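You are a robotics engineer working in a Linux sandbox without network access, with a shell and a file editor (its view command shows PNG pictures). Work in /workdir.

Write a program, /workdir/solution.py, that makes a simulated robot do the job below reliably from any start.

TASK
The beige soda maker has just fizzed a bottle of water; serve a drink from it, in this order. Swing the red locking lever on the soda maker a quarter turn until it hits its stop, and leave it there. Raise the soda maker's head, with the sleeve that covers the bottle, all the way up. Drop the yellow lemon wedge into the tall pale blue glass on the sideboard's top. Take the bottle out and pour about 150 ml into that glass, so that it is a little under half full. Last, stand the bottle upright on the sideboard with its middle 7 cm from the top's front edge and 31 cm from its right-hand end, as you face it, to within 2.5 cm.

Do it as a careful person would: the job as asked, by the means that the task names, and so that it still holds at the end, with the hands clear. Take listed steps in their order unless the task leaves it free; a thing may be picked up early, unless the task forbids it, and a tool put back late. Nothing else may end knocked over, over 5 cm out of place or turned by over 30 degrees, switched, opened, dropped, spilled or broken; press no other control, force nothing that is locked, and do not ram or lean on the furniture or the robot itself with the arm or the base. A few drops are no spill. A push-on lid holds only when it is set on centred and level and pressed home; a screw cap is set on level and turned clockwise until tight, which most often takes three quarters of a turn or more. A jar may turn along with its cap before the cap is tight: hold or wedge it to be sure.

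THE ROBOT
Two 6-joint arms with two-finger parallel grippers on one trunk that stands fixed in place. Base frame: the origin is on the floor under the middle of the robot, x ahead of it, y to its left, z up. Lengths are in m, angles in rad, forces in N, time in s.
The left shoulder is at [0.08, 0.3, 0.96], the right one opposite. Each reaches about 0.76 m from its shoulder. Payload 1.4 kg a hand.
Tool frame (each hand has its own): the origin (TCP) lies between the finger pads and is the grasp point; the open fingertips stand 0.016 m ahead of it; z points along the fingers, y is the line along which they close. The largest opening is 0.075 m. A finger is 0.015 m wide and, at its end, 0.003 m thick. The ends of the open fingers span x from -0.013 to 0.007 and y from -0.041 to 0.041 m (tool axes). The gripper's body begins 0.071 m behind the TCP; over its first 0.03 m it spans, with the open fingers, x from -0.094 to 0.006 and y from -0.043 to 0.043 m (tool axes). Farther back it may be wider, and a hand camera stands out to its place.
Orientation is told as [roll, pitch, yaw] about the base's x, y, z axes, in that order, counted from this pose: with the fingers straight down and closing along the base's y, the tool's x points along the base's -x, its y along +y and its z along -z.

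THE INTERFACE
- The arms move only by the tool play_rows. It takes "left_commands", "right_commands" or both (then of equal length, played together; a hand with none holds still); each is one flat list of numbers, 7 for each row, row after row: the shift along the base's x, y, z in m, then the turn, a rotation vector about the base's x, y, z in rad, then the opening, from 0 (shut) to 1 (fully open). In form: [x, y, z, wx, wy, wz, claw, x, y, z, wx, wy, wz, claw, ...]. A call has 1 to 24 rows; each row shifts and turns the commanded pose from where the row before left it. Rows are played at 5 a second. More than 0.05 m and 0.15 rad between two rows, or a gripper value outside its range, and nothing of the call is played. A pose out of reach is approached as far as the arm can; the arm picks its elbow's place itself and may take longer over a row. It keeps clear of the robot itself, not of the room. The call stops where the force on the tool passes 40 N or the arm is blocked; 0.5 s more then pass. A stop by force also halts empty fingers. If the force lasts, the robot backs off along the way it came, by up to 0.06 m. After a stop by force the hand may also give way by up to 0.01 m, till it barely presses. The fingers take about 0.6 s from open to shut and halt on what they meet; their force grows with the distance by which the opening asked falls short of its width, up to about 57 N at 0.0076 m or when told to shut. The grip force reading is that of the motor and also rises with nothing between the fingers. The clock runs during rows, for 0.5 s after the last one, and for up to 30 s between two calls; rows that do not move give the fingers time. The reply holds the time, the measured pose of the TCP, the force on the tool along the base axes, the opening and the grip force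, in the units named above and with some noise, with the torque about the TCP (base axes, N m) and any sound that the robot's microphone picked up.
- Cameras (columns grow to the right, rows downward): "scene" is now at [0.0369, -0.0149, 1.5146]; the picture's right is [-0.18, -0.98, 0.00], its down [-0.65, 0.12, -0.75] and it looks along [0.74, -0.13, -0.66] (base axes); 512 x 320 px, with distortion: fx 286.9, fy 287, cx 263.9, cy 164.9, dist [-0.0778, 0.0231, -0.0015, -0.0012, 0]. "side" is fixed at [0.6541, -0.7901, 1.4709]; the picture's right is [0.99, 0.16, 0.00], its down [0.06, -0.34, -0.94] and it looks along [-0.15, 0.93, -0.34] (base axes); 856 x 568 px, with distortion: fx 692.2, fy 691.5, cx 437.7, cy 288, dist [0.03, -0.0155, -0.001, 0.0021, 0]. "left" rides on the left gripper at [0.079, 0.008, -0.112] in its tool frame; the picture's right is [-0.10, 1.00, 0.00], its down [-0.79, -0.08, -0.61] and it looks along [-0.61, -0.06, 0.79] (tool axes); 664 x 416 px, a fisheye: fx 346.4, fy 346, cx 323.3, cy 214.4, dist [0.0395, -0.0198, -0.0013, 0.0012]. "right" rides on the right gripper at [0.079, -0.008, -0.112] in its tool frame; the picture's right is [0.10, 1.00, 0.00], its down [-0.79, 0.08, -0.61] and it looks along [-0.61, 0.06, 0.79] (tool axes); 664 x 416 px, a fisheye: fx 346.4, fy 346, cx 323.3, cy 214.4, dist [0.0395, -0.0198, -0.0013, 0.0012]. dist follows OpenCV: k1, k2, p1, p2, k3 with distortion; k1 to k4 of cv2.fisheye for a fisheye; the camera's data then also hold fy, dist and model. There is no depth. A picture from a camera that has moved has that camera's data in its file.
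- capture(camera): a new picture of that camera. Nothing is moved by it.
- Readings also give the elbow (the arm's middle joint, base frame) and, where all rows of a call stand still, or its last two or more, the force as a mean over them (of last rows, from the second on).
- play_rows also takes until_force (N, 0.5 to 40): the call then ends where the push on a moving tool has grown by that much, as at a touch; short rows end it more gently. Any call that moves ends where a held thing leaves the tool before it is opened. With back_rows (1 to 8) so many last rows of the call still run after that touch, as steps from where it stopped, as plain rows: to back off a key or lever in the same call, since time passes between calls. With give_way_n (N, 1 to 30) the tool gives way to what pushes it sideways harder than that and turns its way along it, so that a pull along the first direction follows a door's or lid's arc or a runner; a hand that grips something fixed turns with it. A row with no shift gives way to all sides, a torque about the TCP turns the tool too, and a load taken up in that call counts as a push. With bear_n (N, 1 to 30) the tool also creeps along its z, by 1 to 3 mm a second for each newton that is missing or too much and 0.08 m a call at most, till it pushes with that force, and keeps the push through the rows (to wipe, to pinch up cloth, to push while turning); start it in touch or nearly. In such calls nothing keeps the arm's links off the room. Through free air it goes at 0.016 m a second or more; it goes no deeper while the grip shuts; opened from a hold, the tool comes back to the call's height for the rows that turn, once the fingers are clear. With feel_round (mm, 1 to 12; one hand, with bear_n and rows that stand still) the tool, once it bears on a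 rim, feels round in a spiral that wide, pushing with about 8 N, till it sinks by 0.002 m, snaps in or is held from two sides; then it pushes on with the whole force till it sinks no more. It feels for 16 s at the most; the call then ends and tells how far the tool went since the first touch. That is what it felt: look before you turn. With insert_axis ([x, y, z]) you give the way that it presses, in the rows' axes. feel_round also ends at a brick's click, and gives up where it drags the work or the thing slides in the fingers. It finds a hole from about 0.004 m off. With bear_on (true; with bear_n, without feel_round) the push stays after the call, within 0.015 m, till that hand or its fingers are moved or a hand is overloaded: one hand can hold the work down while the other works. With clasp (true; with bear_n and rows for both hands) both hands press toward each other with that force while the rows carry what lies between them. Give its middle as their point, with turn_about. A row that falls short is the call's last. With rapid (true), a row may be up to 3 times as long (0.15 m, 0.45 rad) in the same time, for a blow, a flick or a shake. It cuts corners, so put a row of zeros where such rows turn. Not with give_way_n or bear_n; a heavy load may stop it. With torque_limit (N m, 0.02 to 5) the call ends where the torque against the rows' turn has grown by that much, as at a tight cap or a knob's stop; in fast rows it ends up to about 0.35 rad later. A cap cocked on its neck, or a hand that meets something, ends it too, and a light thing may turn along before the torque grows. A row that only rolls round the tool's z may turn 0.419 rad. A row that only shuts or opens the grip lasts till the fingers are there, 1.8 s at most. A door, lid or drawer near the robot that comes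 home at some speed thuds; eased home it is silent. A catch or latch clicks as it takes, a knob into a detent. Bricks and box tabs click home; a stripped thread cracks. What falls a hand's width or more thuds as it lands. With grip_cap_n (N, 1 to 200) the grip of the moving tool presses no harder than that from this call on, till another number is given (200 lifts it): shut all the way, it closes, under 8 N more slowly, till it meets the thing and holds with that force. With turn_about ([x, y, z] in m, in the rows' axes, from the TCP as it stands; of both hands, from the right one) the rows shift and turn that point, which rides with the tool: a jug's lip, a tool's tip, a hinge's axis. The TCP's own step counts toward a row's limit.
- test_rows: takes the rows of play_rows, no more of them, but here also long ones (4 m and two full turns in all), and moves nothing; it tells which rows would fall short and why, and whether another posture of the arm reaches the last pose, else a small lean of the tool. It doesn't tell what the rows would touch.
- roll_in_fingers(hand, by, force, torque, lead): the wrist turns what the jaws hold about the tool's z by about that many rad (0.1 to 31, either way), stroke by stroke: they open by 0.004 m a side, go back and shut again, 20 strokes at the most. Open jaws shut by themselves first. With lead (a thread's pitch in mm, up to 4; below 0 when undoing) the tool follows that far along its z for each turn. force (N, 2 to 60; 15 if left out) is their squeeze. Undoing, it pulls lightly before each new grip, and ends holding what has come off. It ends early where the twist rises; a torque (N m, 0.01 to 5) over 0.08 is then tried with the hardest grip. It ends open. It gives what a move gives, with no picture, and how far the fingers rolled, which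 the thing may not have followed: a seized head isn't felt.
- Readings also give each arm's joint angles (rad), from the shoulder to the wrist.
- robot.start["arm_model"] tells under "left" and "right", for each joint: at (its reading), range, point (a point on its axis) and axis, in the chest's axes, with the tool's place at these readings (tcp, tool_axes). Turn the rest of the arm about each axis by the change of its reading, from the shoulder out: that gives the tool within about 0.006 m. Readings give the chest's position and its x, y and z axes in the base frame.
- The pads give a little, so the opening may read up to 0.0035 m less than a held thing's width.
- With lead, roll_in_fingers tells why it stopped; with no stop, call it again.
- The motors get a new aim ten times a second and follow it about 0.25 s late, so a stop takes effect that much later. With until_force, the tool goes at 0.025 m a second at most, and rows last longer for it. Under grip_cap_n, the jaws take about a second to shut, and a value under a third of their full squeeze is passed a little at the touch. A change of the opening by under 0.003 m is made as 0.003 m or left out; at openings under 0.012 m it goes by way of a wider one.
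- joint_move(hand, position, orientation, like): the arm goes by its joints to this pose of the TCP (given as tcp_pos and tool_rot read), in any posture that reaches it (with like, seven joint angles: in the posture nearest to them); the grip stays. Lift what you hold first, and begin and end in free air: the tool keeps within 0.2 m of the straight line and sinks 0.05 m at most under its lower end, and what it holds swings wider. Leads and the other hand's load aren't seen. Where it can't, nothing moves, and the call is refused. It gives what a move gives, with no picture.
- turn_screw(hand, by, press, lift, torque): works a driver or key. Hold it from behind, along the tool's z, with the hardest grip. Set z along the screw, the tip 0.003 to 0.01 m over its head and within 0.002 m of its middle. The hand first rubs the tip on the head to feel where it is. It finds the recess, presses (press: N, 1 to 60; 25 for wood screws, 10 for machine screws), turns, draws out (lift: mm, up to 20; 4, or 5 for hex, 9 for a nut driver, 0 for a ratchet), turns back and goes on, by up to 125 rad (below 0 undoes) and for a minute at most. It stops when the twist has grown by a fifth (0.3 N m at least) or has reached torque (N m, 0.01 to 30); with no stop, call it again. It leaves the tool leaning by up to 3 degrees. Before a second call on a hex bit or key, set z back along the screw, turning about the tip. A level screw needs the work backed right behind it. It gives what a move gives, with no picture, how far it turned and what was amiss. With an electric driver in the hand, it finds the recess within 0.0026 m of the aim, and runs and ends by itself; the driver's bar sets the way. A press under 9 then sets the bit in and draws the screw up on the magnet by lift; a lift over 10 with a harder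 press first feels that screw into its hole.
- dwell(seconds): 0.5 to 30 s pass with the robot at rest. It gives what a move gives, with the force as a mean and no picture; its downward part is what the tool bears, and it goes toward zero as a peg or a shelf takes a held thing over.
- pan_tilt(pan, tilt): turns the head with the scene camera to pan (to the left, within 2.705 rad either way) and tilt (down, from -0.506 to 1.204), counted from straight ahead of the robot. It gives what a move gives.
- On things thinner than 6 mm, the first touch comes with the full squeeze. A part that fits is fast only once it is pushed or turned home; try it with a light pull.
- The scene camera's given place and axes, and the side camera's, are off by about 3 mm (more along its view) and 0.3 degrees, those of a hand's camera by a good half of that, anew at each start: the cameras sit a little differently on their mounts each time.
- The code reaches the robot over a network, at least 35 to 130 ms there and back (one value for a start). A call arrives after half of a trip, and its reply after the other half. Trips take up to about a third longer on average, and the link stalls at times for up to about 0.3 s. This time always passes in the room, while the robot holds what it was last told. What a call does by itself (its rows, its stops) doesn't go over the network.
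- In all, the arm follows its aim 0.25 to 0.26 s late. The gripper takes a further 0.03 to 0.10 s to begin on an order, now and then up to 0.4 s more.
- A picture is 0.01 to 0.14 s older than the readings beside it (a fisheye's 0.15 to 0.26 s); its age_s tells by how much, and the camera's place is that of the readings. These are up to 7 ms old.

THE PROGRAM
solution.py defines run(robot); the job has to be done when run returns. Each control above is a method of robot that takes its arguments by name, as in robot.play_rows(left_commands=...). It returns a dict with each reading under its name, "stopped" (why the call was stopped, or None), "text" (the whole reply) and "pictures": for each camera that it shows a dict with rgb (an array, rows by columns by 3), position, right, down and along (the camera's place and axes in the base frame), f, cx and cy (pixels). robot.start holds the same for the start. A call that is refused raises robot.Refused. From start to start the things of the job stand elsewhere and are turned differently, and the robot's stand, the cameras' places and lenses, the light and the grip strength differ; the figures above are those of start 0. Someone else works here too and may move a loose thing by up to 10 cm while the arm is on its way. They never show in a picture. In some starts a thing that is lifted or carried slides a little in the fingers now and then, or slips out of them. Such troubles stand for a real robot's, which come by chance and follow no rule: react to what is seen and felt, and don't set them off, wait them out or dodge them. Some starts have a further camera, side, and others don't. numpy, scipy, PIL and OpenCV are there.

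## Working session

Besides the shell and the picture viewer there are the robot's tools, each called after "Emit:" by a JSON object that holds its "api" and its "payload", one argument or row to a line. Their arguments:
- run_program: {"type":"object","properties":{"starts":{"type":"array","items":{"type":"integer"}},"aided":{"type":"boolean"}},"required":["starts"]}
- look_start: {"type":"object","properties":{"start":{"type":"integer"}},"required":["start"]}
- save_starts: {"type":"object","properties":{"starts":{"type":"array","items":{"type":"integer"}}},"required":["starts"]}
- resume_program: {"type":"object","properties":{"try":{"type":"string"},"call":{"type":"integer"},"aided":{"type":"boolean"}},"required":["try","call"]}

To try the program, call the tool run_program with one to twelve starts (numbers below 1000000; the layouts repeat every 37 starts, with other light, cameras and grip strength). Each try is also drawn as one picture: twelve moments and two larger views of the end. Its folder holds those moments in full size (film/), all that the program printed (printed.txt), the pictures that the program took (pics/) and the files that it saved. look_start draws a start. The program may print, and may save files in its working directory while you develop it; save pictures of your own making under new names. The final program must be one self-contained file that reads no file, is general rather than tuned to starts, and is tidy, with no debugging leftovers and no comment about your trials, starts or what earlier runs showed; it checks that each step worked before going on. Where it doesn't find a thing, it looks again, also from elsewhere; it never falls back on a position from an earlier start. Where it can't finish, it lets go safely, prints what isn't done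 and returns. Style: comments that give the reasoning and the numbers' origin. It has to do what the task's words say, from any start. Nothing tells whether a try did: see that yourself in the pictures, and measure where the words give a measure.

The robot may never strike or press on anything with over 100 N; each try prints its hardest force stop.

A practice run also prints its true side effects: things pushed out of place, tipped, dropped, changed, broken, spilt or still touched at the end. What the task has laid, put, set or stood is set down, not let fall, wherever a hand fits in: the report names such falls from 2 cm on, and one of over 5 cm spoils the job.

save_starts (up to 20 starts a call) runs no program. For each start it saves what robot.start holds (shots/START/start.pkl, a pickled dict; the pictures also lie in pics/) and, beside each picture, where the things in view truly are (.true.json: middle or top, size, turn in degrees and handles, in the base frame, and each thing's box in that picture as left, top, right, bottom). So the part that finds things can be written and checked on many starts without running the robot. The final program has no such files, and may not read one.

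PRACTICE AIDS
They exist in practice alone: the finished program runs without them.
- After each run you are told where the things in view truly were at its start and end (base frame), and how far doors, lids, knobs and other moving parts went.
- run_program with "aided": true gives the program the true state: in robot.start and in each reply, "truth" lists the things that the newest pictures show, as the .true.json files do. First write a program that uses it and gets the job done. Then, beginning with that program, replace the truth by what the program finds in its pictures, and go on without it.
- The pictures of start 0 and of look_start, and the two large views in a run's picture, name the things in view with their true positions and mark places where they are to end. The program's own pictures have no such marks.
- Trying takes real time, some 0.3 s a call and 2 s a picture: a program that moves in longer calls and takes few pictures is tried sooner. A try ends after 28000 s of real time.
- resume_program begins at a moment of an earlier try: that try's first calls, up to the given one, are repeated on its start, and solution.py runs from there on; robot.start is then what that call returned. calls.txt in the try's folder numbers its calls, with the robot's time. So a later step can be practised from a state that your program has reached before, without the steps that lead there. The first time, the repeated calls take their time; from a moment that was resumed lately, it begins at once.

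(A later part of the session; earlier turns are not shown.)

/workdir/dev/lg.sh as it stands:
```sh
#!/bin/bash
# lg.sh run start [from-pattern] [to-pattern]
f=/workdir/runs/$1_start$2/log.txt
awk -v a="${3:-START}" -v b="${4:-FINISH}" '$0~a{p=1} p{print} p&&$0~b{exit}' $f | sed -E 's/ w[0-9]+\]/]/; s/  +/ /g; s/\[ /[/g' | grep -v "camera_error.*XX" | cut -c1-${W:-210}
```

```bash
cd /workdir && cat src/80_bottle.py
```

```text
# ---------------------------------------------------------------- the bottle
# Its body is wider than the jaws open, so it is held by the neck, with the fingers pointing a little up.

GRIP_PITCH = deg(8)
MOUTH = np.array([-0.009, 0.0, 0.009])  # its mouth in the tool frame, with the fingers just above its cone
WANTED = 150.0                          # ml
GOAL = [0.07, 0.31, TOP]                # from the top's front edge and from its right-hand end
# While it tilts (degrees): how far its mouth is short of the glass's middle and above the rim, and the hand's turn.
# Turned round the neck, the lower finger slopes down to the glass, so that no water runs back along it.
# The more it is turned, the more the bottle's weight swivels it in the fingers.
POUR_PATH = np.array([[0, 0.12, 0.13, 0], [30, 0.07, 0.12, 0], [55, 0.03, 0.10, 4], [72, 0.018, 0.07, 12],
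                      [79, 0.014, 0.05, 12], [83, 0.013, 0.045, 12]])


class Grip:
    """How the bottle sits in the hand: its mouth shifted by x[:3] in the tool frame, and swivelled by x[3]."""

    def __init__(self, x=np.zeros(4)):
        self.slid, self.mouth = x[0], MOUTH + x[:3]
        self.axes = aim(0, GRIP_PITCH - x[3])  # the tool's, while the bottle is upright

    def place(self, points):
        """Points of the bottle, from its foot, in the tool frame."""
        return self.mouth + (points - BOTTLE_H * UP) @ self.axes

    def balls(self):
        heights, radii = np.array([0.03, 0.06, 0.09, 0.12, 0.15, 0.185, 0.215]), [0.042] * 5 + [0.028, 0.018]
        return np.c_[self.place(heights[:, None] * UP), radii]

    def standing(self, foot, yaw):
        """The hand's pose with the bottle upright on that spot."""
        R = about(2, yaw) @ self.axes
        return foot + BOTTLE_H * UP - R @ self.mouth, R

    def pouring(self, glass, yaw, hand, tilt):
        """The hand's pose when it has rolled to its left (hand 1) or right."""
        out = heading(yaw + hand * QUARTER)
        short, high, turned = (np.interp(np.degrees(tilt), POUR_PATH[:, 0], POUR_PATH[:, k]) for k in (1, 2, 3))
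        R = turn(tilt * np.cross(UP, out)) @ about(2, yaw + hand * deg(turned)) @ self.axes
        return glass - short * out + (RIM + high) * UP - R @ self.mouth, R


def is_on_pads(arm):
    """On the pads, the neck reads 0.0345 m wide. Behind them, where the fingers hold it badly, under 0.031 m."""
    return arm.gap() > 0.0325


def sight_grip(work, arm):
    """See how the bottle sits now. The neck leaves it some 0.017 m to slide, and it may swivel."""
    view, (p, R), last = arm.look(), arm.pose(), work.grip.place(0 * UP)

    def shape(x):
        return {name: p + Grip(x).place(solid) @ R.T for name, solid in {**BOTTLE, **NECK}.items()}

    depths = (-0.006, 0.001) if is_on_pads(arm) else (-0.024, -0.017)
    guesses = np.array(list(itertools.product((-0.002, 0.005, 0.012), [0], depths, deg(np.arange(-12, 37, 8)))))
    fits = [settle(view, shape, guess, guess * [1, 0, 1, 1], np.array([0.005, 0.002, 0.003, 0.07]), (5, 3, 1.8, 1.1))
            for guess in guesses]
    # From this close, the clear bottle's edges are faint. So nearness to the last grip counts, too.
    fit = max(fits, key=lambda fit: fit.score - np.linalg.norm(Grip(fit.x).place(0 * UP) - last))
    if fit.score > FAIR_FIT / 2:
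        work.grip = Grip(fit.x)
        arm.load = work.grip.balls()


def weight(work):
    return 0.0098 * (work.fill + 60) * UP  # the empty bottle weighs about 60 g


def room_with_bottle(work, arm, poses, blocks):
    return clearance(arm.side, poses, np.vstack([hand_balls(arm.side, 0.035), work.grip.balls()]), blocks).min()


def plan_pour(work, arm):
    """The side of the glass that the bottle comes from is the better one, as it is carried less far."""
    plans, start = [], arm.meant()[0] if work.bottle is None else work.bottle + BOTTLE_H * UP
    for off, hand in itertools.product(deg(np.arange(-50, 51, 10)), (1, -1)):
        yaw = bearing(arm.side, work.glass) + off
        poses = [work.grip.pouring(work.glass, yaw, hand, tilt) for tilt in deg([0, 15, 30, 45, 60, 75, 92])]
        cost = 0.3 * abs(off) + 0.4 * np.linalg.norm(poses[0][0] - start)
        plans.append(Plan(arm, 0.035, poses, cost, yaw=yaw, hand=hand))
    blocks, glass = work.blocks("bottle", "glass", "top"), [post(work.glass, GLASS_R, TOP, RIM)]
    return work.choose(plans, lambda plan: min(room_with_bottle(work, arm, plan.poses, blocks) - 0.01,
                                               room_with_bottle(work, arm, plan.poses[:4], glass)),
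                       wanted=0.012, least_spare=0.015)


def plan_stand(work, arm, foot):
    plans = [Plan(arm, FULL_GAP, [work.grip.standing(foot + up * UP, yaw) for up in (0, 0.04)], 0.3 * abs(off),
                  foot=foot, yaw=yaw)
             for off in deg(np.arange(-50, 51, 10)) for yaw in [bearing(arm.side, foot) + off]]
    blocks = work.blocks("bottle", "top")
    return work.choose(plans, lambda plan: min(
        room_with_bottle(work, arm, plan.poses, blocks),
        plan.gaps(blocks, [backed(plan.poses[0], by) for by in (0, 0.05, 0.1)]).min()), wanted=0.01, least_spare=0.012)


def plan_take(work):
    """Under the nozzle it has 0.007 m to rise, so it slides off the maker's base first, and not to the top's very edge.

    A hand that can also pour comes first."""
    foot, plans = work.bottle, []
    ends = [foot + 0.035 * UP] if foot[2] == TOP else [
        work.maker.place(-0.125 * heading(out) + (BASE_TOP + 0.012) * UP) for out in deg(np.arange(-45, 76, 15))]
    for arm in work.arms:
        then = plan_stand(work, arm, work.top.place(GOAL)) if is_poured(work) else plan_pour(work, arm)
        for off, end in itertools.product(deg(np.arange(-50, 51, 10)), ends):
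            yaw = bearing(arm.side, foot) + off
            free = foot + 0.01 * UP if foot[2] == TOP else foot - 0.033 * heading(yaw)
            cost = 0.3 * abs(off) + 0.05 * (1 + level(end - free) @ heading(yaw))
            cost += (then.cost if then else 2.5) + 4 * max(0.07 - work.top.local(end)[0], 0)
            plans.append(Plan(arm, FULL_GAP, [work.grip.standing(spot, yaw) for spot in (foot, free, end)], cost))
    blocks, above = work.blocks("bottle", "base", "top", "head"), work.maker.head_blocks()

    def room(plan):
        way_in, way_out = [backed(plan.poses[0], by) for by in (0, 0.03, 0.06, 0.1)], along(plan.poses, 0.02)
        return min(plan.gaps(blocks + above, way_in).min(), room_with_bottle(work, plan.arm, way_out, blocks),
                   gaps_to(above, way_out, hand_balls(plan.arm.side, 0.035)).min())

    return work.choose(plans, room, wanted=0.008, least_spare=0.012)


def take_bottle(work):
    if work.fill is None:
        work.fill = work.look_for("the water in the bottle", lambda view: bottle_holds(view, work.bottle))
    work.grip = Grip()
    plan = plan_take(work)
    if not plan:
        raise Trouble("no hand gets at the bottle")
    arm, heavy = plan.arm, weight(work)
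    work.approach(plan)
    arm.set_gap(0, grip_cap_n=200)
    if not -0.004 < arm.gap() - 2 * NECK_R < 0.008:  # a little low, the fingers meet the cone
        raise Trouble("the fingers missed the bottle's neck")
    # The soft arm is told to bear the weight, and somewhat more against its own friction.
    arm.holds, arm.load, arm.push_at = "bottle", work.grip.balls(), work.grip.place(0.08 * UP)
    arm.goal, work.bottle = arm.read(), None
    offset, rows = arm.meant()[0] - plan.poses[0][0], []
    for (p, R), speed, share in zip(plan.poses, (0.03, 0.04, 0.06), (0.89, 1.07, 1.22)):
        rows += arm.rows_through([(p + offset, R)], speed, share * heavy)
    arm.play(rows)


def tilt_to(work, plan, tilt, push=None):
    plan.arm.carry([work.grip.pouring(work.glass, plan.yaw, plan.hand, tilt)], push)


def watch_glass(work, arm):
    """The ml in the glass, or None if no water shows. The same picture keeps the bottle's mouth over the glass."""
    view = arm.look()
    fit = slight_error(view, moved(GLASS, work.glass))
    if fit.score < FAIR_FIT:
        raise Trouble("the glass went out of sight")
    arm.learn(view, fit.x)
    return water_in(view, work.glass)


def let_run(work, plan, tilt, onset, most):
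    """Tilt on until the water in the glass, with what is still to come, makes the amount. Returns the last tilt.

    By the bottle's shape, a degree lets out some 33 ml, over about 2.5 s. The tilt is known only to a degree
    or so, so it grows slowly, and what is seen in the glass tells when to stop."""
    then, before, waited = 0.0, None, 0
    for _ in range(25):
        tilt_to(work, plan, tilt)
        ml, now = watch_glass(work, plan.arm), plan.arm.readings["time_s"]
        if ml:
            work.poured, rate = ml, np.clip((ml - before) / (now - then), 0, 30) if before else 15
            if ml + 12 + 0.5 * rate > WANTED:  # some 12 ml follow while the bottle tilts back
                break
            if ml + 2.5 * rate < WANTED:
                tilt += deg(0.6)
        elif tilt < most:
            tilt = min(tilt + deg(1.5 if tilt < onset else 0.7), most)
        elif (waited := waited + 1) > 2:
            break
        then, before = now, ml
    return tilt


def pour(work, plan):
    arm, full = plan.arm, work.fill + work.poured
    onset, most = tilt_that_leaves(work.fill) + deg(0.5), tilt_that_leaves(full - WANTED) + deg(2)
    steps = [tilt for tilt in deg([30, 55]) if tilt < onset - deg(20)]
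    try:
        for tilt in steps + [onset - deg(14)]:
            tilt_to(work, plan, tilt)
        work.fix_by_glass(arm, FAR_OFF)
        sight_grip(work, arm)
        if needs_new_grip(work, arm, 0.009):
            raise Trouble("the bottle slid in the fingers")
        tilt_to(work, plan, onset - deg(7))
        arm.trim(0.005, 2)
        tilt = onset - deg(2)
        # Each round ends with a look at still water. If none shows yet, the bottle tilts less than the hand.
        for further in deg([0, 2, 4, 6]):
            tilt = let_run(work, plan, tilt, onset, most + further)
            tilt_to(work, plan, tilt - deg(8))
            arm.robot.dwell(seconds=0.7)
            work.poured = watch_glass(work, arm) or work.poured
            if work.poured > WANTED - 15:
                break
            tilt -= deg(0.3)
    finally:
        work.fill = full - work.poured
        if not arm.has_lost_it():
            for tilt in steps[::-1] + [0]:
                tilt_to(work, plan, tilt, 1.25 * weight(work))
    if not work.poured:
        raise Hopeless("no water shows in the glass")
    if not is_poured(work):
        raise Trouble("too little water shows in the glass")


def stand_bottle(work, plan):
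    arm, work.plan = plan.arm, plan
    work.travel(arm, plan.poses[1])
    work.fix(arm, FAR_OFF)
    sight_grip(work, arm)
    p, R = work.grip.standing(plan.foot, plan.yaw)
    arm.carry([(p + 0.018 * UP, R)])
    arm.trim(0.006, 2)
    work.fix(arm)
    # With the push taken off, the bottle's own weight sets it down. With nothing under it, it sinks by 0.02 m.
    down, bearing_it = (p - 0.002 * UP, R), arm.push
    arm.play([row for push in (bearing_it, 1.5 * UP, -0.5 * UP) for row in arm.rows_through([down], 0.04, push)]
             + [STILL])
    if arm.miss()[0][2] > 0.011:
        arm.carry([plan.poses[1]], bearing_it)
        raise Trouble("the bottle doesn't meet the top")
    p, R = arm.pose()
    work.bottle = (p + R @ work.grip.place(0 * UP)) * [1, 1, 0] + TOP * UP
    arm.let_go(FULL_GAP)
    arm.follow([(p - 0.1 * level(R[:, 2]) + 0.02 * UP, R)], 0.1, push=0 * UP)
    work.park(arm)
    work.locate_bottle()


def plan_stand_aside(work, arm, for_other=True):
    """A place to stand the bottle for the while, apart from where it is to end, and in reach of the other hand."""
    spots = [work.top.place([a, b, TOP]) for a in (0.06, 0.09, 0.12) for b in np.arange(0.08, 0.7, 0.03)]
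    blocks, hands, pairs = work.blocks("top"), [arm, work.other(arm) if for_other else arm], []
    for foot in spots:
        if np.linalg.norm(foot - work.top.place(GOAL)) > 0.055 and distance_to(blocks, foot + 0.01 * UP) > 0.06:
            pairs.append([plan_stand(work, hand, foot) for hand in hands])
    return min(filter(all, pairs), key=lambda pair: pair[0].cost + pair[1].cost, default=[None])[0]


def is_poured(work):
    return work.poured > WANTED - 25


def needs_new_grip(work, arm, leeway):
    """Held by its lip or behind the pads, it may break out when tilted. If no grip lasts, that is risked."""
    is_poor = work.grip.slid > leeway or not is_on_pads(arm)
    work.slides += is_poor
    return is_poor and work.slides < 4


def pour_drink(work):
    if not work.holder("bottle"):
        take_bottle(work)
    arm = work.holder("bottle")
    plan = work.plan = plan_pour(work, arm)
    if plan:
        work.travel(arm, plan.poses[0])
        sight_grip(work, arm)
        if not needs_new_grip(work, arm, 0.006):
            return pour(work, plan)
    aside = plan_stand_aside(work, arm, for_other=not plan)
    if not aside:
        raise Trouble("the bottle can't be brought to the glass")
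    stand_bottle(work, aside)


def is_in_place(work):
    """Of the 0.025 m allowed, 0.009 m are kept back for the errors in seeing the bottle and the top's corner."""
    return work.bottle is not None and np.linalg.norm(work.bottle - work.top.place(GOAL)) < 0.016


def put_bottle_in_place(work):
    if not work.holder("bottle"):
        take_bottle(work)
    arm = work.holder("bottle")
    plan = plan_stand(work, arm, work.top.place(GOAL)) or plan_stand_aside(work, arm)
    if not plan:
        raise Trouble("the bottle can't be brought to its place")
    stand_bottle(work, plan)
```

```bash
cd /workdir && W=190 bash dev/lg.sh 052 413 "BEGIN serve" | head -40; ls runs/052_start422 runs/052_start422/pics | head -60
```

```text
[48 81s] BEGIN serve_lemon
[49 81s] find_lemon (array([470, 253, 0]), 68) true (array([468, 251, 867]), 60.0)
[49 81s] plan_pick r c0.43 room 20 spare 38 p [465 245 873] az 63 pitch -30 wyaw 11 roll -6 gap 0.052 
[51 87s] camera_error score 0.67 n 384 shift [7 -9 -2] turn [-0. -0.6 1. ]
[51 87s] learn r cap 19 moved [7 -7 -1] total [8 -4 -10] [-5.1 -0.1 1.7] at [408 143 997]
[53 91s] find_lemon (array([481, 267, 0]), 68) true (array([468, 251, 867]), 60.0)
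[57 95s] trim miss [0 -1 -1] [-0.3 0.1 -0.2] lead [2 2 7]
[58 95s] find_lemon (array([481, 269, 0]), 76) true (array([468, 251, 867]), 60.0)
[59 97s] touch_down at [0 0 6] miss [-1 -2 -13]
[60 100s] set_gap 0.000 -> 0.0136 F 4.5 miss [-3 -3 -12]
[62 104s] !! ['heard: thud', 'stopped in row 7 (right hand): the held thing left the tool; the commanded pose is now the measured one']
[62 104s] TROUBLE serve_lemon the right hand was stopped: stopped in row 7 (right hand): the held thing left the tool; the commanded pose is now the measured one | lever 90 pivot [703 23] li
[63 105s] set_gap 0.040 -> 0.0400 F 0.1 miss [0 0 0]
[66 111s] locate_maker [709 28 1185] -0.3 | lever 90 pivot [703 23] lift 135 wedge [388 273 7] glass [680 -101 925] bottle [654 81 989]
[67 111s] camera_error score 0.79 n 267 shift [0 1 1] turn [-0.2 0. 0.1]
[67 111s] fit_moving score 0.79 n 267 shift [0 1 1] turn [-0.2 0. 0.1] value 1.5633 +- 0.0932 part 0.84 0.81 | lever 90 pivot [703 23] lift 135 wedge [388 273 7] glass [680 -101 925] bottle 
[68 111s] find_glass [686 -98 0] true [680 -101 925]
[68 111s] locate_glass floor change 0.03
[68 111s] BEGIN serve_lemon
[69 111s] find_lemon None true (array([388, 273, 7]), -175.0)
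[70 111s] find_lemon None true (array([388, 273, 7]), -175.0)
[72 114s] find_lemon None true (array([388, 273, 7]), -175.0)
[74 115s] find_lemon None true (array([388, 273, 7]), -175.0)
[76 117s] find_lemon None true (array([388, 273, 7]), -175.0)
[78 118s] find_lemon None true (array([388, 273, 7]), -175.0)
[80 121s] find_lemon None true (array([388, 273, 7]), -175.0)
[82 122s] find_lemon None true (array([388, 273, 7]), -175.0)
[82 122s] TROUBLE serve_lemon the lemon wedge isn't to be seen | lever 90 pivot [703 23] lift 135 wedge [388 273 7] glass [680 -101 925] bottle [654 81 989]
[83 122s] locate_maker [709 28 1185] -0.3 | lever 90 pivot [703 23] lift 135 wedge [388 273 7] glass [680 -101 925] bottle [654 81 989]
[84 122s] camera_error score 0.78 n 267 shift [0 1 0] turn [-0.2 0. 0.1]
[84 122s] fit_moving score 0.78 n 267 shift [0 1 0] turn [-0.3 0. 0.1] value 1.5696 +- 0.0928 part 0.87 0.78 | lever 90 pivot [703 23] lift 135 wedge [388 273 7] glass [680 -101 925] bottle 
[85 122s] find_glass [686 -98 0] true [680 -101 925]
[85 122s] locate_glass floor change 0.03
[85 122s] BEGIN serve_lemon
[86 122s] find_lemon None true (array([388, 273, 7]), -175.0)
[87 122s] find_lemon None true (array([388, 273, 7]), -175.0)
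[89 126s] find_lemon None true (array([388, 273, 7]), -175.0)
[91 127s] find_lemon None true (array([388, 273, 7]), -175.0)
[93 128s] find_lemon None true (array([388, 273, 7]), -175.0)
[95 130s] find_lemon None true (array([388, 273, 7]), -175.0)
runs/052_start422:
calls.txt
cap01_scene_look_for.pkl
cap02_scene_look_for.pkl
cap03_scene_look_for.pkl
cap04_scene_look_for.pkl
cap05_scene_look_for.pkl
cap06_scene_look_for.pkl
cap07_scene_look_for.pkl
cap08_scene_look_for.pkl
cap09_scene_look_for.pkl
cap10_side_look_for.pkl
film
film.png
log.txt
pics
printed.txt
raw.txt
solution.py
states.pkl

runs/052_start422/pics:
000_left.json
000_left.png
000_right.json
000_right.png
000_scene.json
000_scene.png
000_side.json
000_side.png
001_scene.json
001_scene.png
002_scene.json
002_scene.png
003_scene.json
003_scene.png
009_scene.json
009_scene.png
011_scene.json
011_scene.png
013_scene.json
013_scene.png
015_scene.json
015_scene.png
017_scene.json
017_scene.png
019_scene.json
019_scene.png
021_side.json
021_side.png
```

View /workdir/runs/052_start413/film.png

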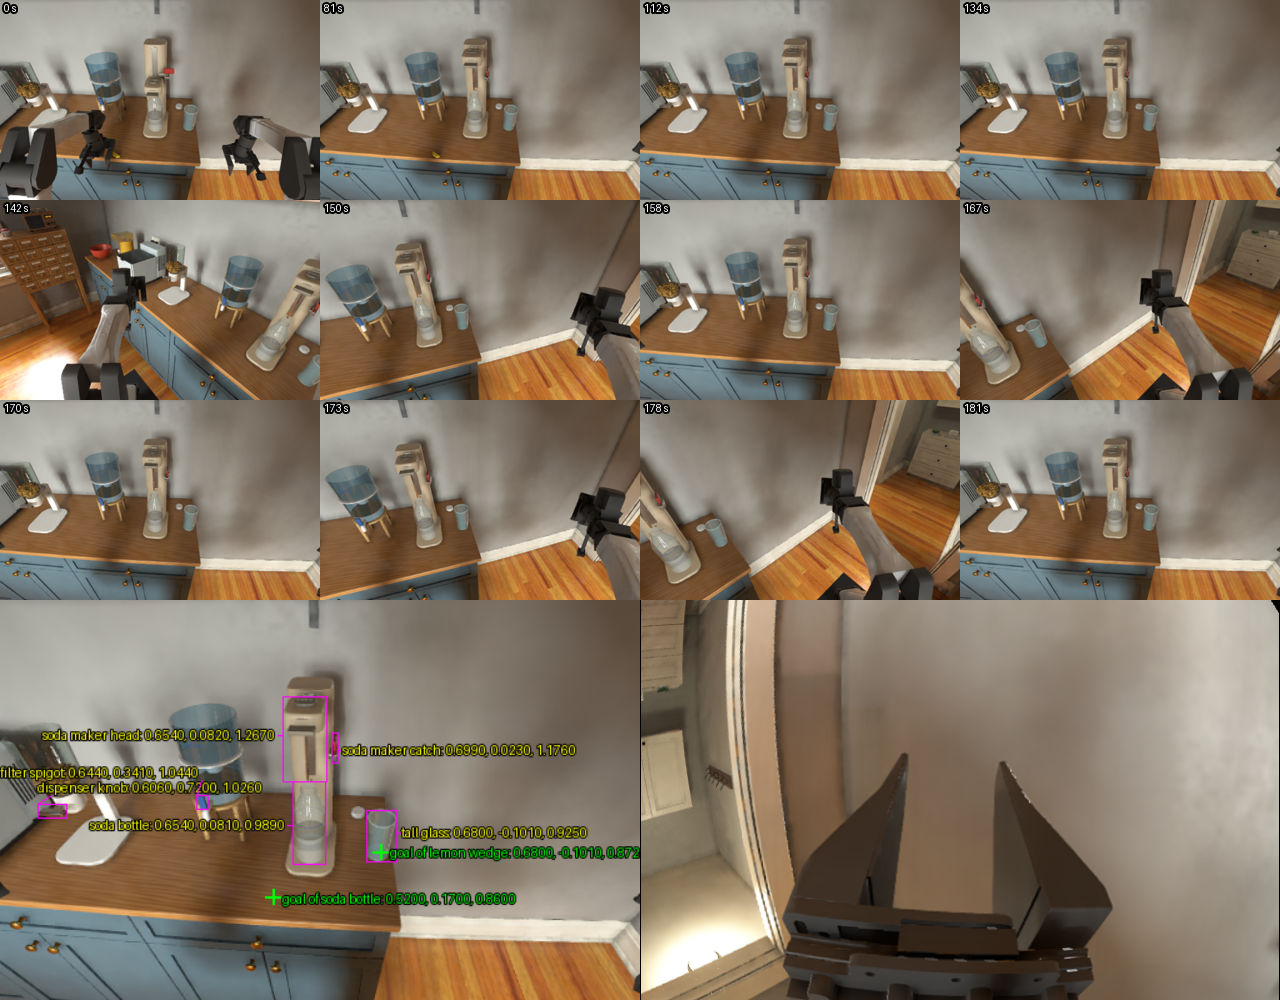

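```bash
cd /workdir && cat src/40_finding.py
```

```text
# ---------------------------------------------------------------- finding things

HEAD_CAMERA_ERROR = np.repeat([0.003, deg(0.3)], 3)  # as the robot's description gives it
# Outlines that fit score 0.6 to 0.85; laid over something else they score under 0.55.
GOOD_FIT = 0.56
FAIR_FIT = 0.5  # enough for a thing that is known to be there, and is partly faint or hidden


def edge_match(view, solids, parts=None):
    """How well the outline of the solids, or of some of them, lies on the picture's edges as it stands (0 to 1)."""
    line = Outline(view, solids, 3.0)
    u, v = np.round(line.pixels).astype(int).T
    match = view.edges()[line.kinds, v, u][np.isin(line.names, list(parts or solids))]
    return float(match.sum() / (len(match) + 8))


def is_red(view):
    """The flag's pixels. Wood has as much green as lies midway between its red and blue; the flag has far less."""
    return (view.tones[..., 2] < -0.4) & (view.tones[..., 1] > 1.2)


def is_yellow(view):
    """The lemon's pixels: they have far more green than wood has, and less blue."""
    return (view.tones[..., 2] > 0.38) & (view.tones[..., 1] > 1.5)


def find_maker(view):
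    """The maker and the camera's error, or None. The red flag tells about where it is, the outline the rest."""
    guesses = []
    for blob in view.blobs(is_red(view), 10)[:5]:
        flag = view.on_level(blob.mean(0), PIVOT[2])
        if np.hypot(*flag[:2]) < 1.2 and view.ray(blob.mean(0))[2] < 0:
            for yaw in np.arctan2(flag[1], flag[0]) + deg(np.arange(-80, 81, 8)):
                x = np.r_[(flag - about(2, yaw) @ (PIVOT + FLAG.mean(0)))[:2], yaw]
                guesses.append((edge_match(view, Maker(*x).solids()), np.r_[x, np.zeros(6)]))
    fits = [settle(view, lambda x: as_seen(Maker(*x[:3]).solids(), view.eye, x[3:]), guess, guess,
                   np.r_[0.02, 0.02, 0.15, HEAD_CAMERA_ERROR])
            for _, guess in sorted(guesses, key=lambda guess: -guess[0])[:3]]
    best = max(fits, key=lambda fit: fit.score, default=Fit(None))
    return (Maker(*best.x[:3]), best.x[3:]) if best.score > GOOD_FIT else None


def find_top(view, maker):
    """The top's front right corner, facing as the top does, or None. It lies where the wood's colour ends."""
    def tones_at(frame, a, b, z):
        pixels = view.pixel(frame.place(np.stack(np.broadcast_arrays(a[:, None], b, z), -1)))
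        return view.sample(pixels)[..., 1], view.shows(pixels)

    def first_end(tones, seen):
        """Along the first axis: the index at which the wood ends in most columns, and the share of these."""
        wood, both = np.abs(tones - colour) < 0.55, seen[:-4] & seen[4:]
        on_top = np.logical_and.accumulate((wood & seen).sum(1) >= 0.15 * seen.sum(1))  # the floor is of wood, too
        ends = on_top[:-4] * (wood[:-4] & ~wood[4:] & both).sum(1) / (both.sum(1) + 15)
        near = np.nonzero((ends > 0.6 * ends.max()) & (np.abs(np.arange(len(ends)) - ends.argmax()) < 4))[0]
        return np.average(near, weights=ends[near]) + 2 if len(near) else 0, ends.max()

    tones, seen = tones_at(maker, np.arange(-0.17, -0.08, 0.01), np.arange(-0.15, 0.35, 0.01), TOP)
    if not seen.any():
        return None
    colour, step, fronts = np.median(tones[seen]), 0.003, []
    # The slab's front face is of the same wood, so that the colour ends at its lower edge.
    for turned in deg(np.arange(-30, 30.1, 1.0)):
        frame = Frame(*maker.origin[:2], maker.yaw + turned)
        k, share = first_end(*tones_at(frame, np.arange(-0.1, -0.5, -step), np.arange(-0.2, 0.6, 0.008), TOP - SLAB))
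        fronts.append((share, turned, -0.1 - k * step))
    share, turned, front = np.transpose(fronts)
    weights = np.maximum(share - 0.8 * share.max(), 1e-9)
    frame = Frame(*maker.origin[:2], maker.yaw + np.average(turned, weights=weights))
    front = np.average(front, weights=weights)
    tones, seen = tones_at(frame, front + np.arange(0.03, 0.47, 0.004), np.arange(-0.08, -0.8, -step), TOP)
    k, end_share = first_end(tones.T, seen.T)
    if min(share.max(), end_share) < 0.3:
        return None
    end = -0.08 - k * step
    end += max(end - frame.local(view.eye)[1], 0) * SLAB / (view.eye[2] - TOP)  # from beyond, the end's face shows too
    return Frame(*frame.place([front, end, 0])[:2], frame.yaw)


def find_glass(view, spots):
    """The glass's foot, sought at these spots, or None. It is bluer than whatever is seen on either side of it."""
    across = np.cross(UP, unit((spots - view.eye) * [1, 1, 0]))
    offsets = GLASS_R * np.array([-1.35, -0.55, 0, 0.55, 1.35])
    heights = TOP + np.arange(0.015, 0.13, 0.015)
    pixels = view.pixel(spots[:, None, None] + heights[:, None, None] * UP + offsets[:, None] * across[:, None, None])
    warmth = view.sample(pixels.reshape(len(spots), -1, 2))[..., 1].reshape(pixels.shape[:-1])
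    step = np.clip(warmth[..., [0, 4]].min(-1) - warmth[..., 1:4].max(-1), -0.2, 0.3)
    bluer = (step * view.shows(pixels).all(-1)).mean(1)
    fits = [Fit(None)]
    while bluer.max() > 0.05 and len(fits) < 4:
        guess = spots[bluer.argmax(), :2]
        bluer[np.linalg.norm(spots[:, :2] - guess, axis=1) < 0.04] = 0
        fits.append(settle(view, lambda x: moved(GLASS, np.r_[x, 0]), guess, guess, np.full(2, 0.02), spacing=2.0))
    best = max(fits, key=lambda fit: fit.score)
    return np.r_[best.x, 0] if best.score > GOOD_FIT else None


def floor_colours(view, glass):
    """How warm the colour is at spots on the glass's floor. A wedge makes some of them warmer by 0.15 to 0.5."""
    steps = np.arange(-0.022, 0.023, 0.002)
    spots = [[x, y, GLASS_FLOOR + 0.002] for x in steps for y in steps if np.hypot(x, y) < 0.022]
    return view.sample(view.pixel(glass + spots)[None])[0, :, 1]


def find_lemon(view, may_lie_at):
    """The wedge as it lies on the top, or None: a yellow patch of its size, turned as the patch is drawn out."""
    def patch_of(frame):
        solid = frame.place(LEMON)
        m = cv2.moments(view.pixel(solid[view.rim(solid)]).astype(np.float32))
        return m["m00"], np.array([[m["m10"], m["m01"]], [m["mu20"] - m["mu02"], 2 * m["mu11"]]]) / m["m00"]

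    for blob in view.blobs(is_yellow(view), 12):
        middle, spread = blob.mean(0), np.cov(blob.T)
        spot = view.on_level(middle, LEMON_Z)
        if view.ray(middle)[2] > -0.05 or not may_lie_at(spot):
            continue
        drawn_out = [spread[0, 0] - spread[1, 1], 2 * spread[0, 1]]
        frame = min((Frame(*spot[:2], yaw) for yaw in deg(np.arange(0, 180, 4))),
                    key=lambda frame: np.linalg.norm(patch_of(frame)[1][1] - drawn_out))
        area, (centre, _) = patch_of(frame)
        if 0.45 < len(blob) / area < 2.2:
            return Frame(*(2 * spot - view.on_level(centre, LEMON_Z))[:2], frame.yaw)
    return None


# The maker's moving parts: their solids, and the values that they may take.
MOVING = {"lever": (["flag"], deg(np.arange(0, 91, 3))), "lift": (list(MAKER_HEAD), np.arange(0, 0.136, 0.003))}


def fit_moving(view, maker, name, shift, twist):
    """Fit the camera's error and, as a seventh number, the maker's lever or lift. It may not be as expected."""
    parts, values = MOVING[name]
    spread, fits = np.r_[np.repeat([shift, twist], 3) / 2, 3 * values[1]], []

    def shape(x):
        return as_seen(maker.changed(**{name: x[6]}).solids(), view.eye, x)

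    for left_out in ([], parts):
        error = camera_error(view, {k: v for k, v in maker.solids().items() if k not in left_out}, shift, twist).x
        match = np.array([edge_match(view, shape(np.r_[error, value]), parts) for value in values])
        peaks = sorted(np.nonzero(match == maximum_filter(match, 3))[0], key=lambda k: -match[k])[:3]
        fits += [settle(view, shape, guess, guess, spread) for guess in (np.r_[error, values[k]] for k in peaks)]
        best = max(fits, key=lambda fit: fit.score + fit.part(parts[0]))
        if best.score > GOOD_FIT and abs(best.x[6] - getattr(maker, name)) < 2 * values[1]:
            break
    return best


def find_near(view, solids, foot, within):
    """The foot of a round thing that stands about there, or None."""
    reach = int(within * view.f / np.linalg.norm(foot + 0.1 * UP - view.eye)) + 4
    steps = within / 2 * np.array(list(itertools.product((0, -1, 1), repeat=2)))
    fit = seek(view, lambda x: moved(solids, np.r_[x, foot[2]]), foot[:2] + steps, np.full(2, within), reach)
    is_there = fit.score > GOOD_FIT and np.linalg.norm(fit.x - foot[:2]) < 1.3 * within
    return np.r_[fit.x, foot[2]] if is_there else None


def under_neck(view, foot):
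    """The spot under the neck of a bottle found there. Half on the maker's base, it leans by 11 degrees."""
    def placed(x, points):
        """With its middle at x[:2], leaning by x[2:] about x and y, and with the rim of its foot on the top."""
        rise = BOTTLE_H / 2 + BOTTLE_R * np.linalg.norm(x[2:])
        return np.r_[x[:2], foot[2] + rise] + (points - BOTTLE_H / 2 * UP) @ turn(np.r_[x[2:], 0]).T

    def fit(lean, shift):
        guess = np.r_[foot[:2] + shift * np.cross(lean, UP)[:2], lean[:2]]
        return settle(view, lambda x: {name: placed(x, solid) for name, solid in BOTTLE.items()}, guess, guess,
                      np.r_[0.02, 0.02, [0.002 + 0.2 * np.linalg.norm(lean)] * 2])

    best = max((fit(deg(11) * heading(way), shift) for way in deg(np.arange(0, 360, 45)) for shift in (0, 0.1)),
               key=lambda fit: fit.score)
    if best.score < fit(0 * UP, 0).score + 0.05:
        return foot
    return np.r_[placed(best.x, NECK_H * UP)[:2], foot[2]]


def unrolled(view, axis, radii, heights):
    """The brightness on a round wall, by height and by angle from its point nearest the camera; those angles."""
    angles = deg(np.arange(-180, 180, 3))
    around = np.array([heading(azimuth(view.eye - axis) + angle) for angle in angles])
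    pixels = view.pixel(axis * [1, 1, 0] + np.multiply.outer(radii + 0 * heights, around) + heights[:, None, None] * UP)
    return np.where(view.shows(pixels), view.sample(pixels)[..., 0], np.nan), np.abs(angles)


def bottle_holds(view, foot):
    """The ml in the standing bottle, or None. It looks some 9% brighter below the water's line than above it.

    Shadows on its floor show through the wall as well, but their edges are soft, and so count for less."""
    heights = foot[2] + np.arange(0.024, SHOULDER_H + 0.005, 0.001)
    wall, angles = unrolled(view, foot, BOTTLE_R - 0.001, heights)
    wall = wall[:, angles < deg(55)]
    step = np.nan_to_num(np.clip(wall[:-6] - wall[6:], -0.1, 0.1)).mean(1)
    sharp = step[7:-7] - (np.maximum(step[:-14], 0) + np.maximum(step[14:], 0)) / 2
    if sharp.max() < 0.03 or np.isnan(wall).mean() > 0.1:
        return None
    peak = (sharp > 0.7 * sharp.max()) & (np.abs(np.arange(len(sharp)) - sharp.argmax()) < 6)
    return 1e6 * np.pi * (BOTTLE_R - 0.001) ** 2 * (heights[10:-10][peak].mean() - foot[2] - 0.002)


def water_in(view, glass):
    """The ml in the glass, or None. The water's edge is a dark line on both walls, with brighter water under it.

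    The wedge hides it below 0.035 m. Edges seen through the empty glass score under 0.02, water over 0.026."""
    heights = np.arange(TOP + 0.025, RIM - 0.02, 0.0005)
    wall, angles = unrolled(view, glass, glass_inside(heights), heights)
    wall = gaussian_filter(wall, (1.6, 1.5), mode=("nearest", "wrap"))
    under, at, over = wall[:-14], wall[7:-7], wall[14:]
    step = np.nan_to_num(np.clip(under - at, -0.04, 0.04))
    line = np.nan_to_num(np.clip(np.minimum(under, over) - at, -0.03, 0.03))
    far = line[:, angles > deg(115)].mean(1)  # seen through the water, the far line lies 1 to 3 mm lower
    score = (step + line)[:, angles < deg(55)].mean(1) + np.max([np.roll(far, k) for k in (2, 4, 6)], 0)
    score[heights[7:-7] < TOP + 0.035] = 0
    return glass_holds(heights[7:-7][score.argmax()]) if score.max() > 0.023 else None
```

```bash
cd /workdir && W=190 bash dev/lg.sh 052 422 | head -30; python3 - <<'E'
import cv2, numpy as np
a=cv2.imread('runs/052_start422/pics/009_scene.png'); b=cv2.imread('runs/052_start422/pics/021_side.png')
A=cv2.resize(a,None,fx=2,fy=2,interpolation=cv2.INTER_CUBIC)
b=cv2.resize(b,(1024,680))
cv2.imwrite('v/a.png',np.vstack([A,b]))
E
grep -l "held thing left" runs/0[45]*/log.txt | while read f; do echo $f $(grep -B3 "held thing left" $f | grep -v TROUBLE | tail -3 | cut -c1-110 | tr '\n' '|'); done
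```

```text
[0 0s] START lever 0 pivot [706 30] lift 0 wedge [536 189 867] glass [663 -117 925] bottle [656 88 989]
[3 0s] find_glass None true [663 -117 925]
[8 10s] find_glass None true [663 -117 925]
[10 11s] find_glass None true [663 -117 925]
[12 13s] find_glass None true [663 -117 925]
[14 15s] find_glass None true [663 -117 925]
[16 16s] find_glass None true [663 -117 925]
[18 19s] find_glass None true [663 -117 925]
[20 20s] find_glass None true [663 -117 925]
[20 20s] FINISH lever 0 pivot [706 30] lift 0 wedge [536 189 867] glass [663 -117 925] bottle [656 88 989]
runs/042_start3/log.txt [86 148s w503] trim miss [ 2 0 -2] [0.2 0.6 0.3] lead [-1 1 1]|[87 150s w508] set_gap 0.000 -> 0.0346 F 60.1 miss [ 2 0 -2]|[88 153s w643] !! ['heard: thud', 'stopped in row 13 (left hand): the held thing left the tool; the command|
runs/044_start27/log.txt [97 186s w634] trim miss [-1 0 0] [-0.1 0.3 0.4] lead [ 1 -1 2]|[98 188s w640] set_gap 0.000 -> 0.0352 F 50.2 miss [-1 0 -1]|[99 192s w676] !! ['stopped in row 15 (left hand): the held thing left the tool; the commanded pose is now |
runs/044_start28/log.txt [72 120s w397] touch_down at [0 0 0] miss [-2 1 -7]|[73 123s w405] set_gap 0.000 -> 0.0399 F 6.7 miss [-3 -1 -5]|[75 126s w414] !! ['stopped in row 6 (left hand): the held thing left the tool; the commanded pose is now t|
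runs/049_start19/log.txt [17 203s w47] touch_down at [ 0 0 10] miss [ -1 1 -17]|[18 207s w54] set_gap 0.000 -> 0.0156 F 2.7 miss [ -5 1 -13]|[20 210s w60] !! ['stopped in row 4 (left hand): the held thing left the tool; the commanded pose is now th|
runs/050_start394/log.txt [98 180s w597] touch_down at [0 0 4] miss [ 0 1 -11]|[99 183s w606] set_gap 0.000 -> 0.0157 F 7.7 miss [ 0 1 -6]|[101 186s w613] !! ['stopped in row 4 (left hand): the held thing left the tool; the commanded pose is now |
runs/052_start413/log.txt [59 97s w296] touch_down at [0 0 6] miss [ -1 -2 -13]|[60 100s w303] set_gap 0.000 -> 0.0136 F 4.5 miss [ -3 -3 -12]|[62 104s w312] !! ['heard: thud', 'stopped in row 7 (right hand): the held thing left the tool; the command|
runs/052_start429/log.txt [60 93s w296] touch_down at [ 0 0 -5] miss [-2 0 -7]|[61 97s w304] set_gap 0.000 -> 0.0122 F 6.5 miss [-3 -2 -6]|[63 100s w313] !! ['stopped in row 6 (left hand): the held thing left the tool; the commanded pose is now t|
```

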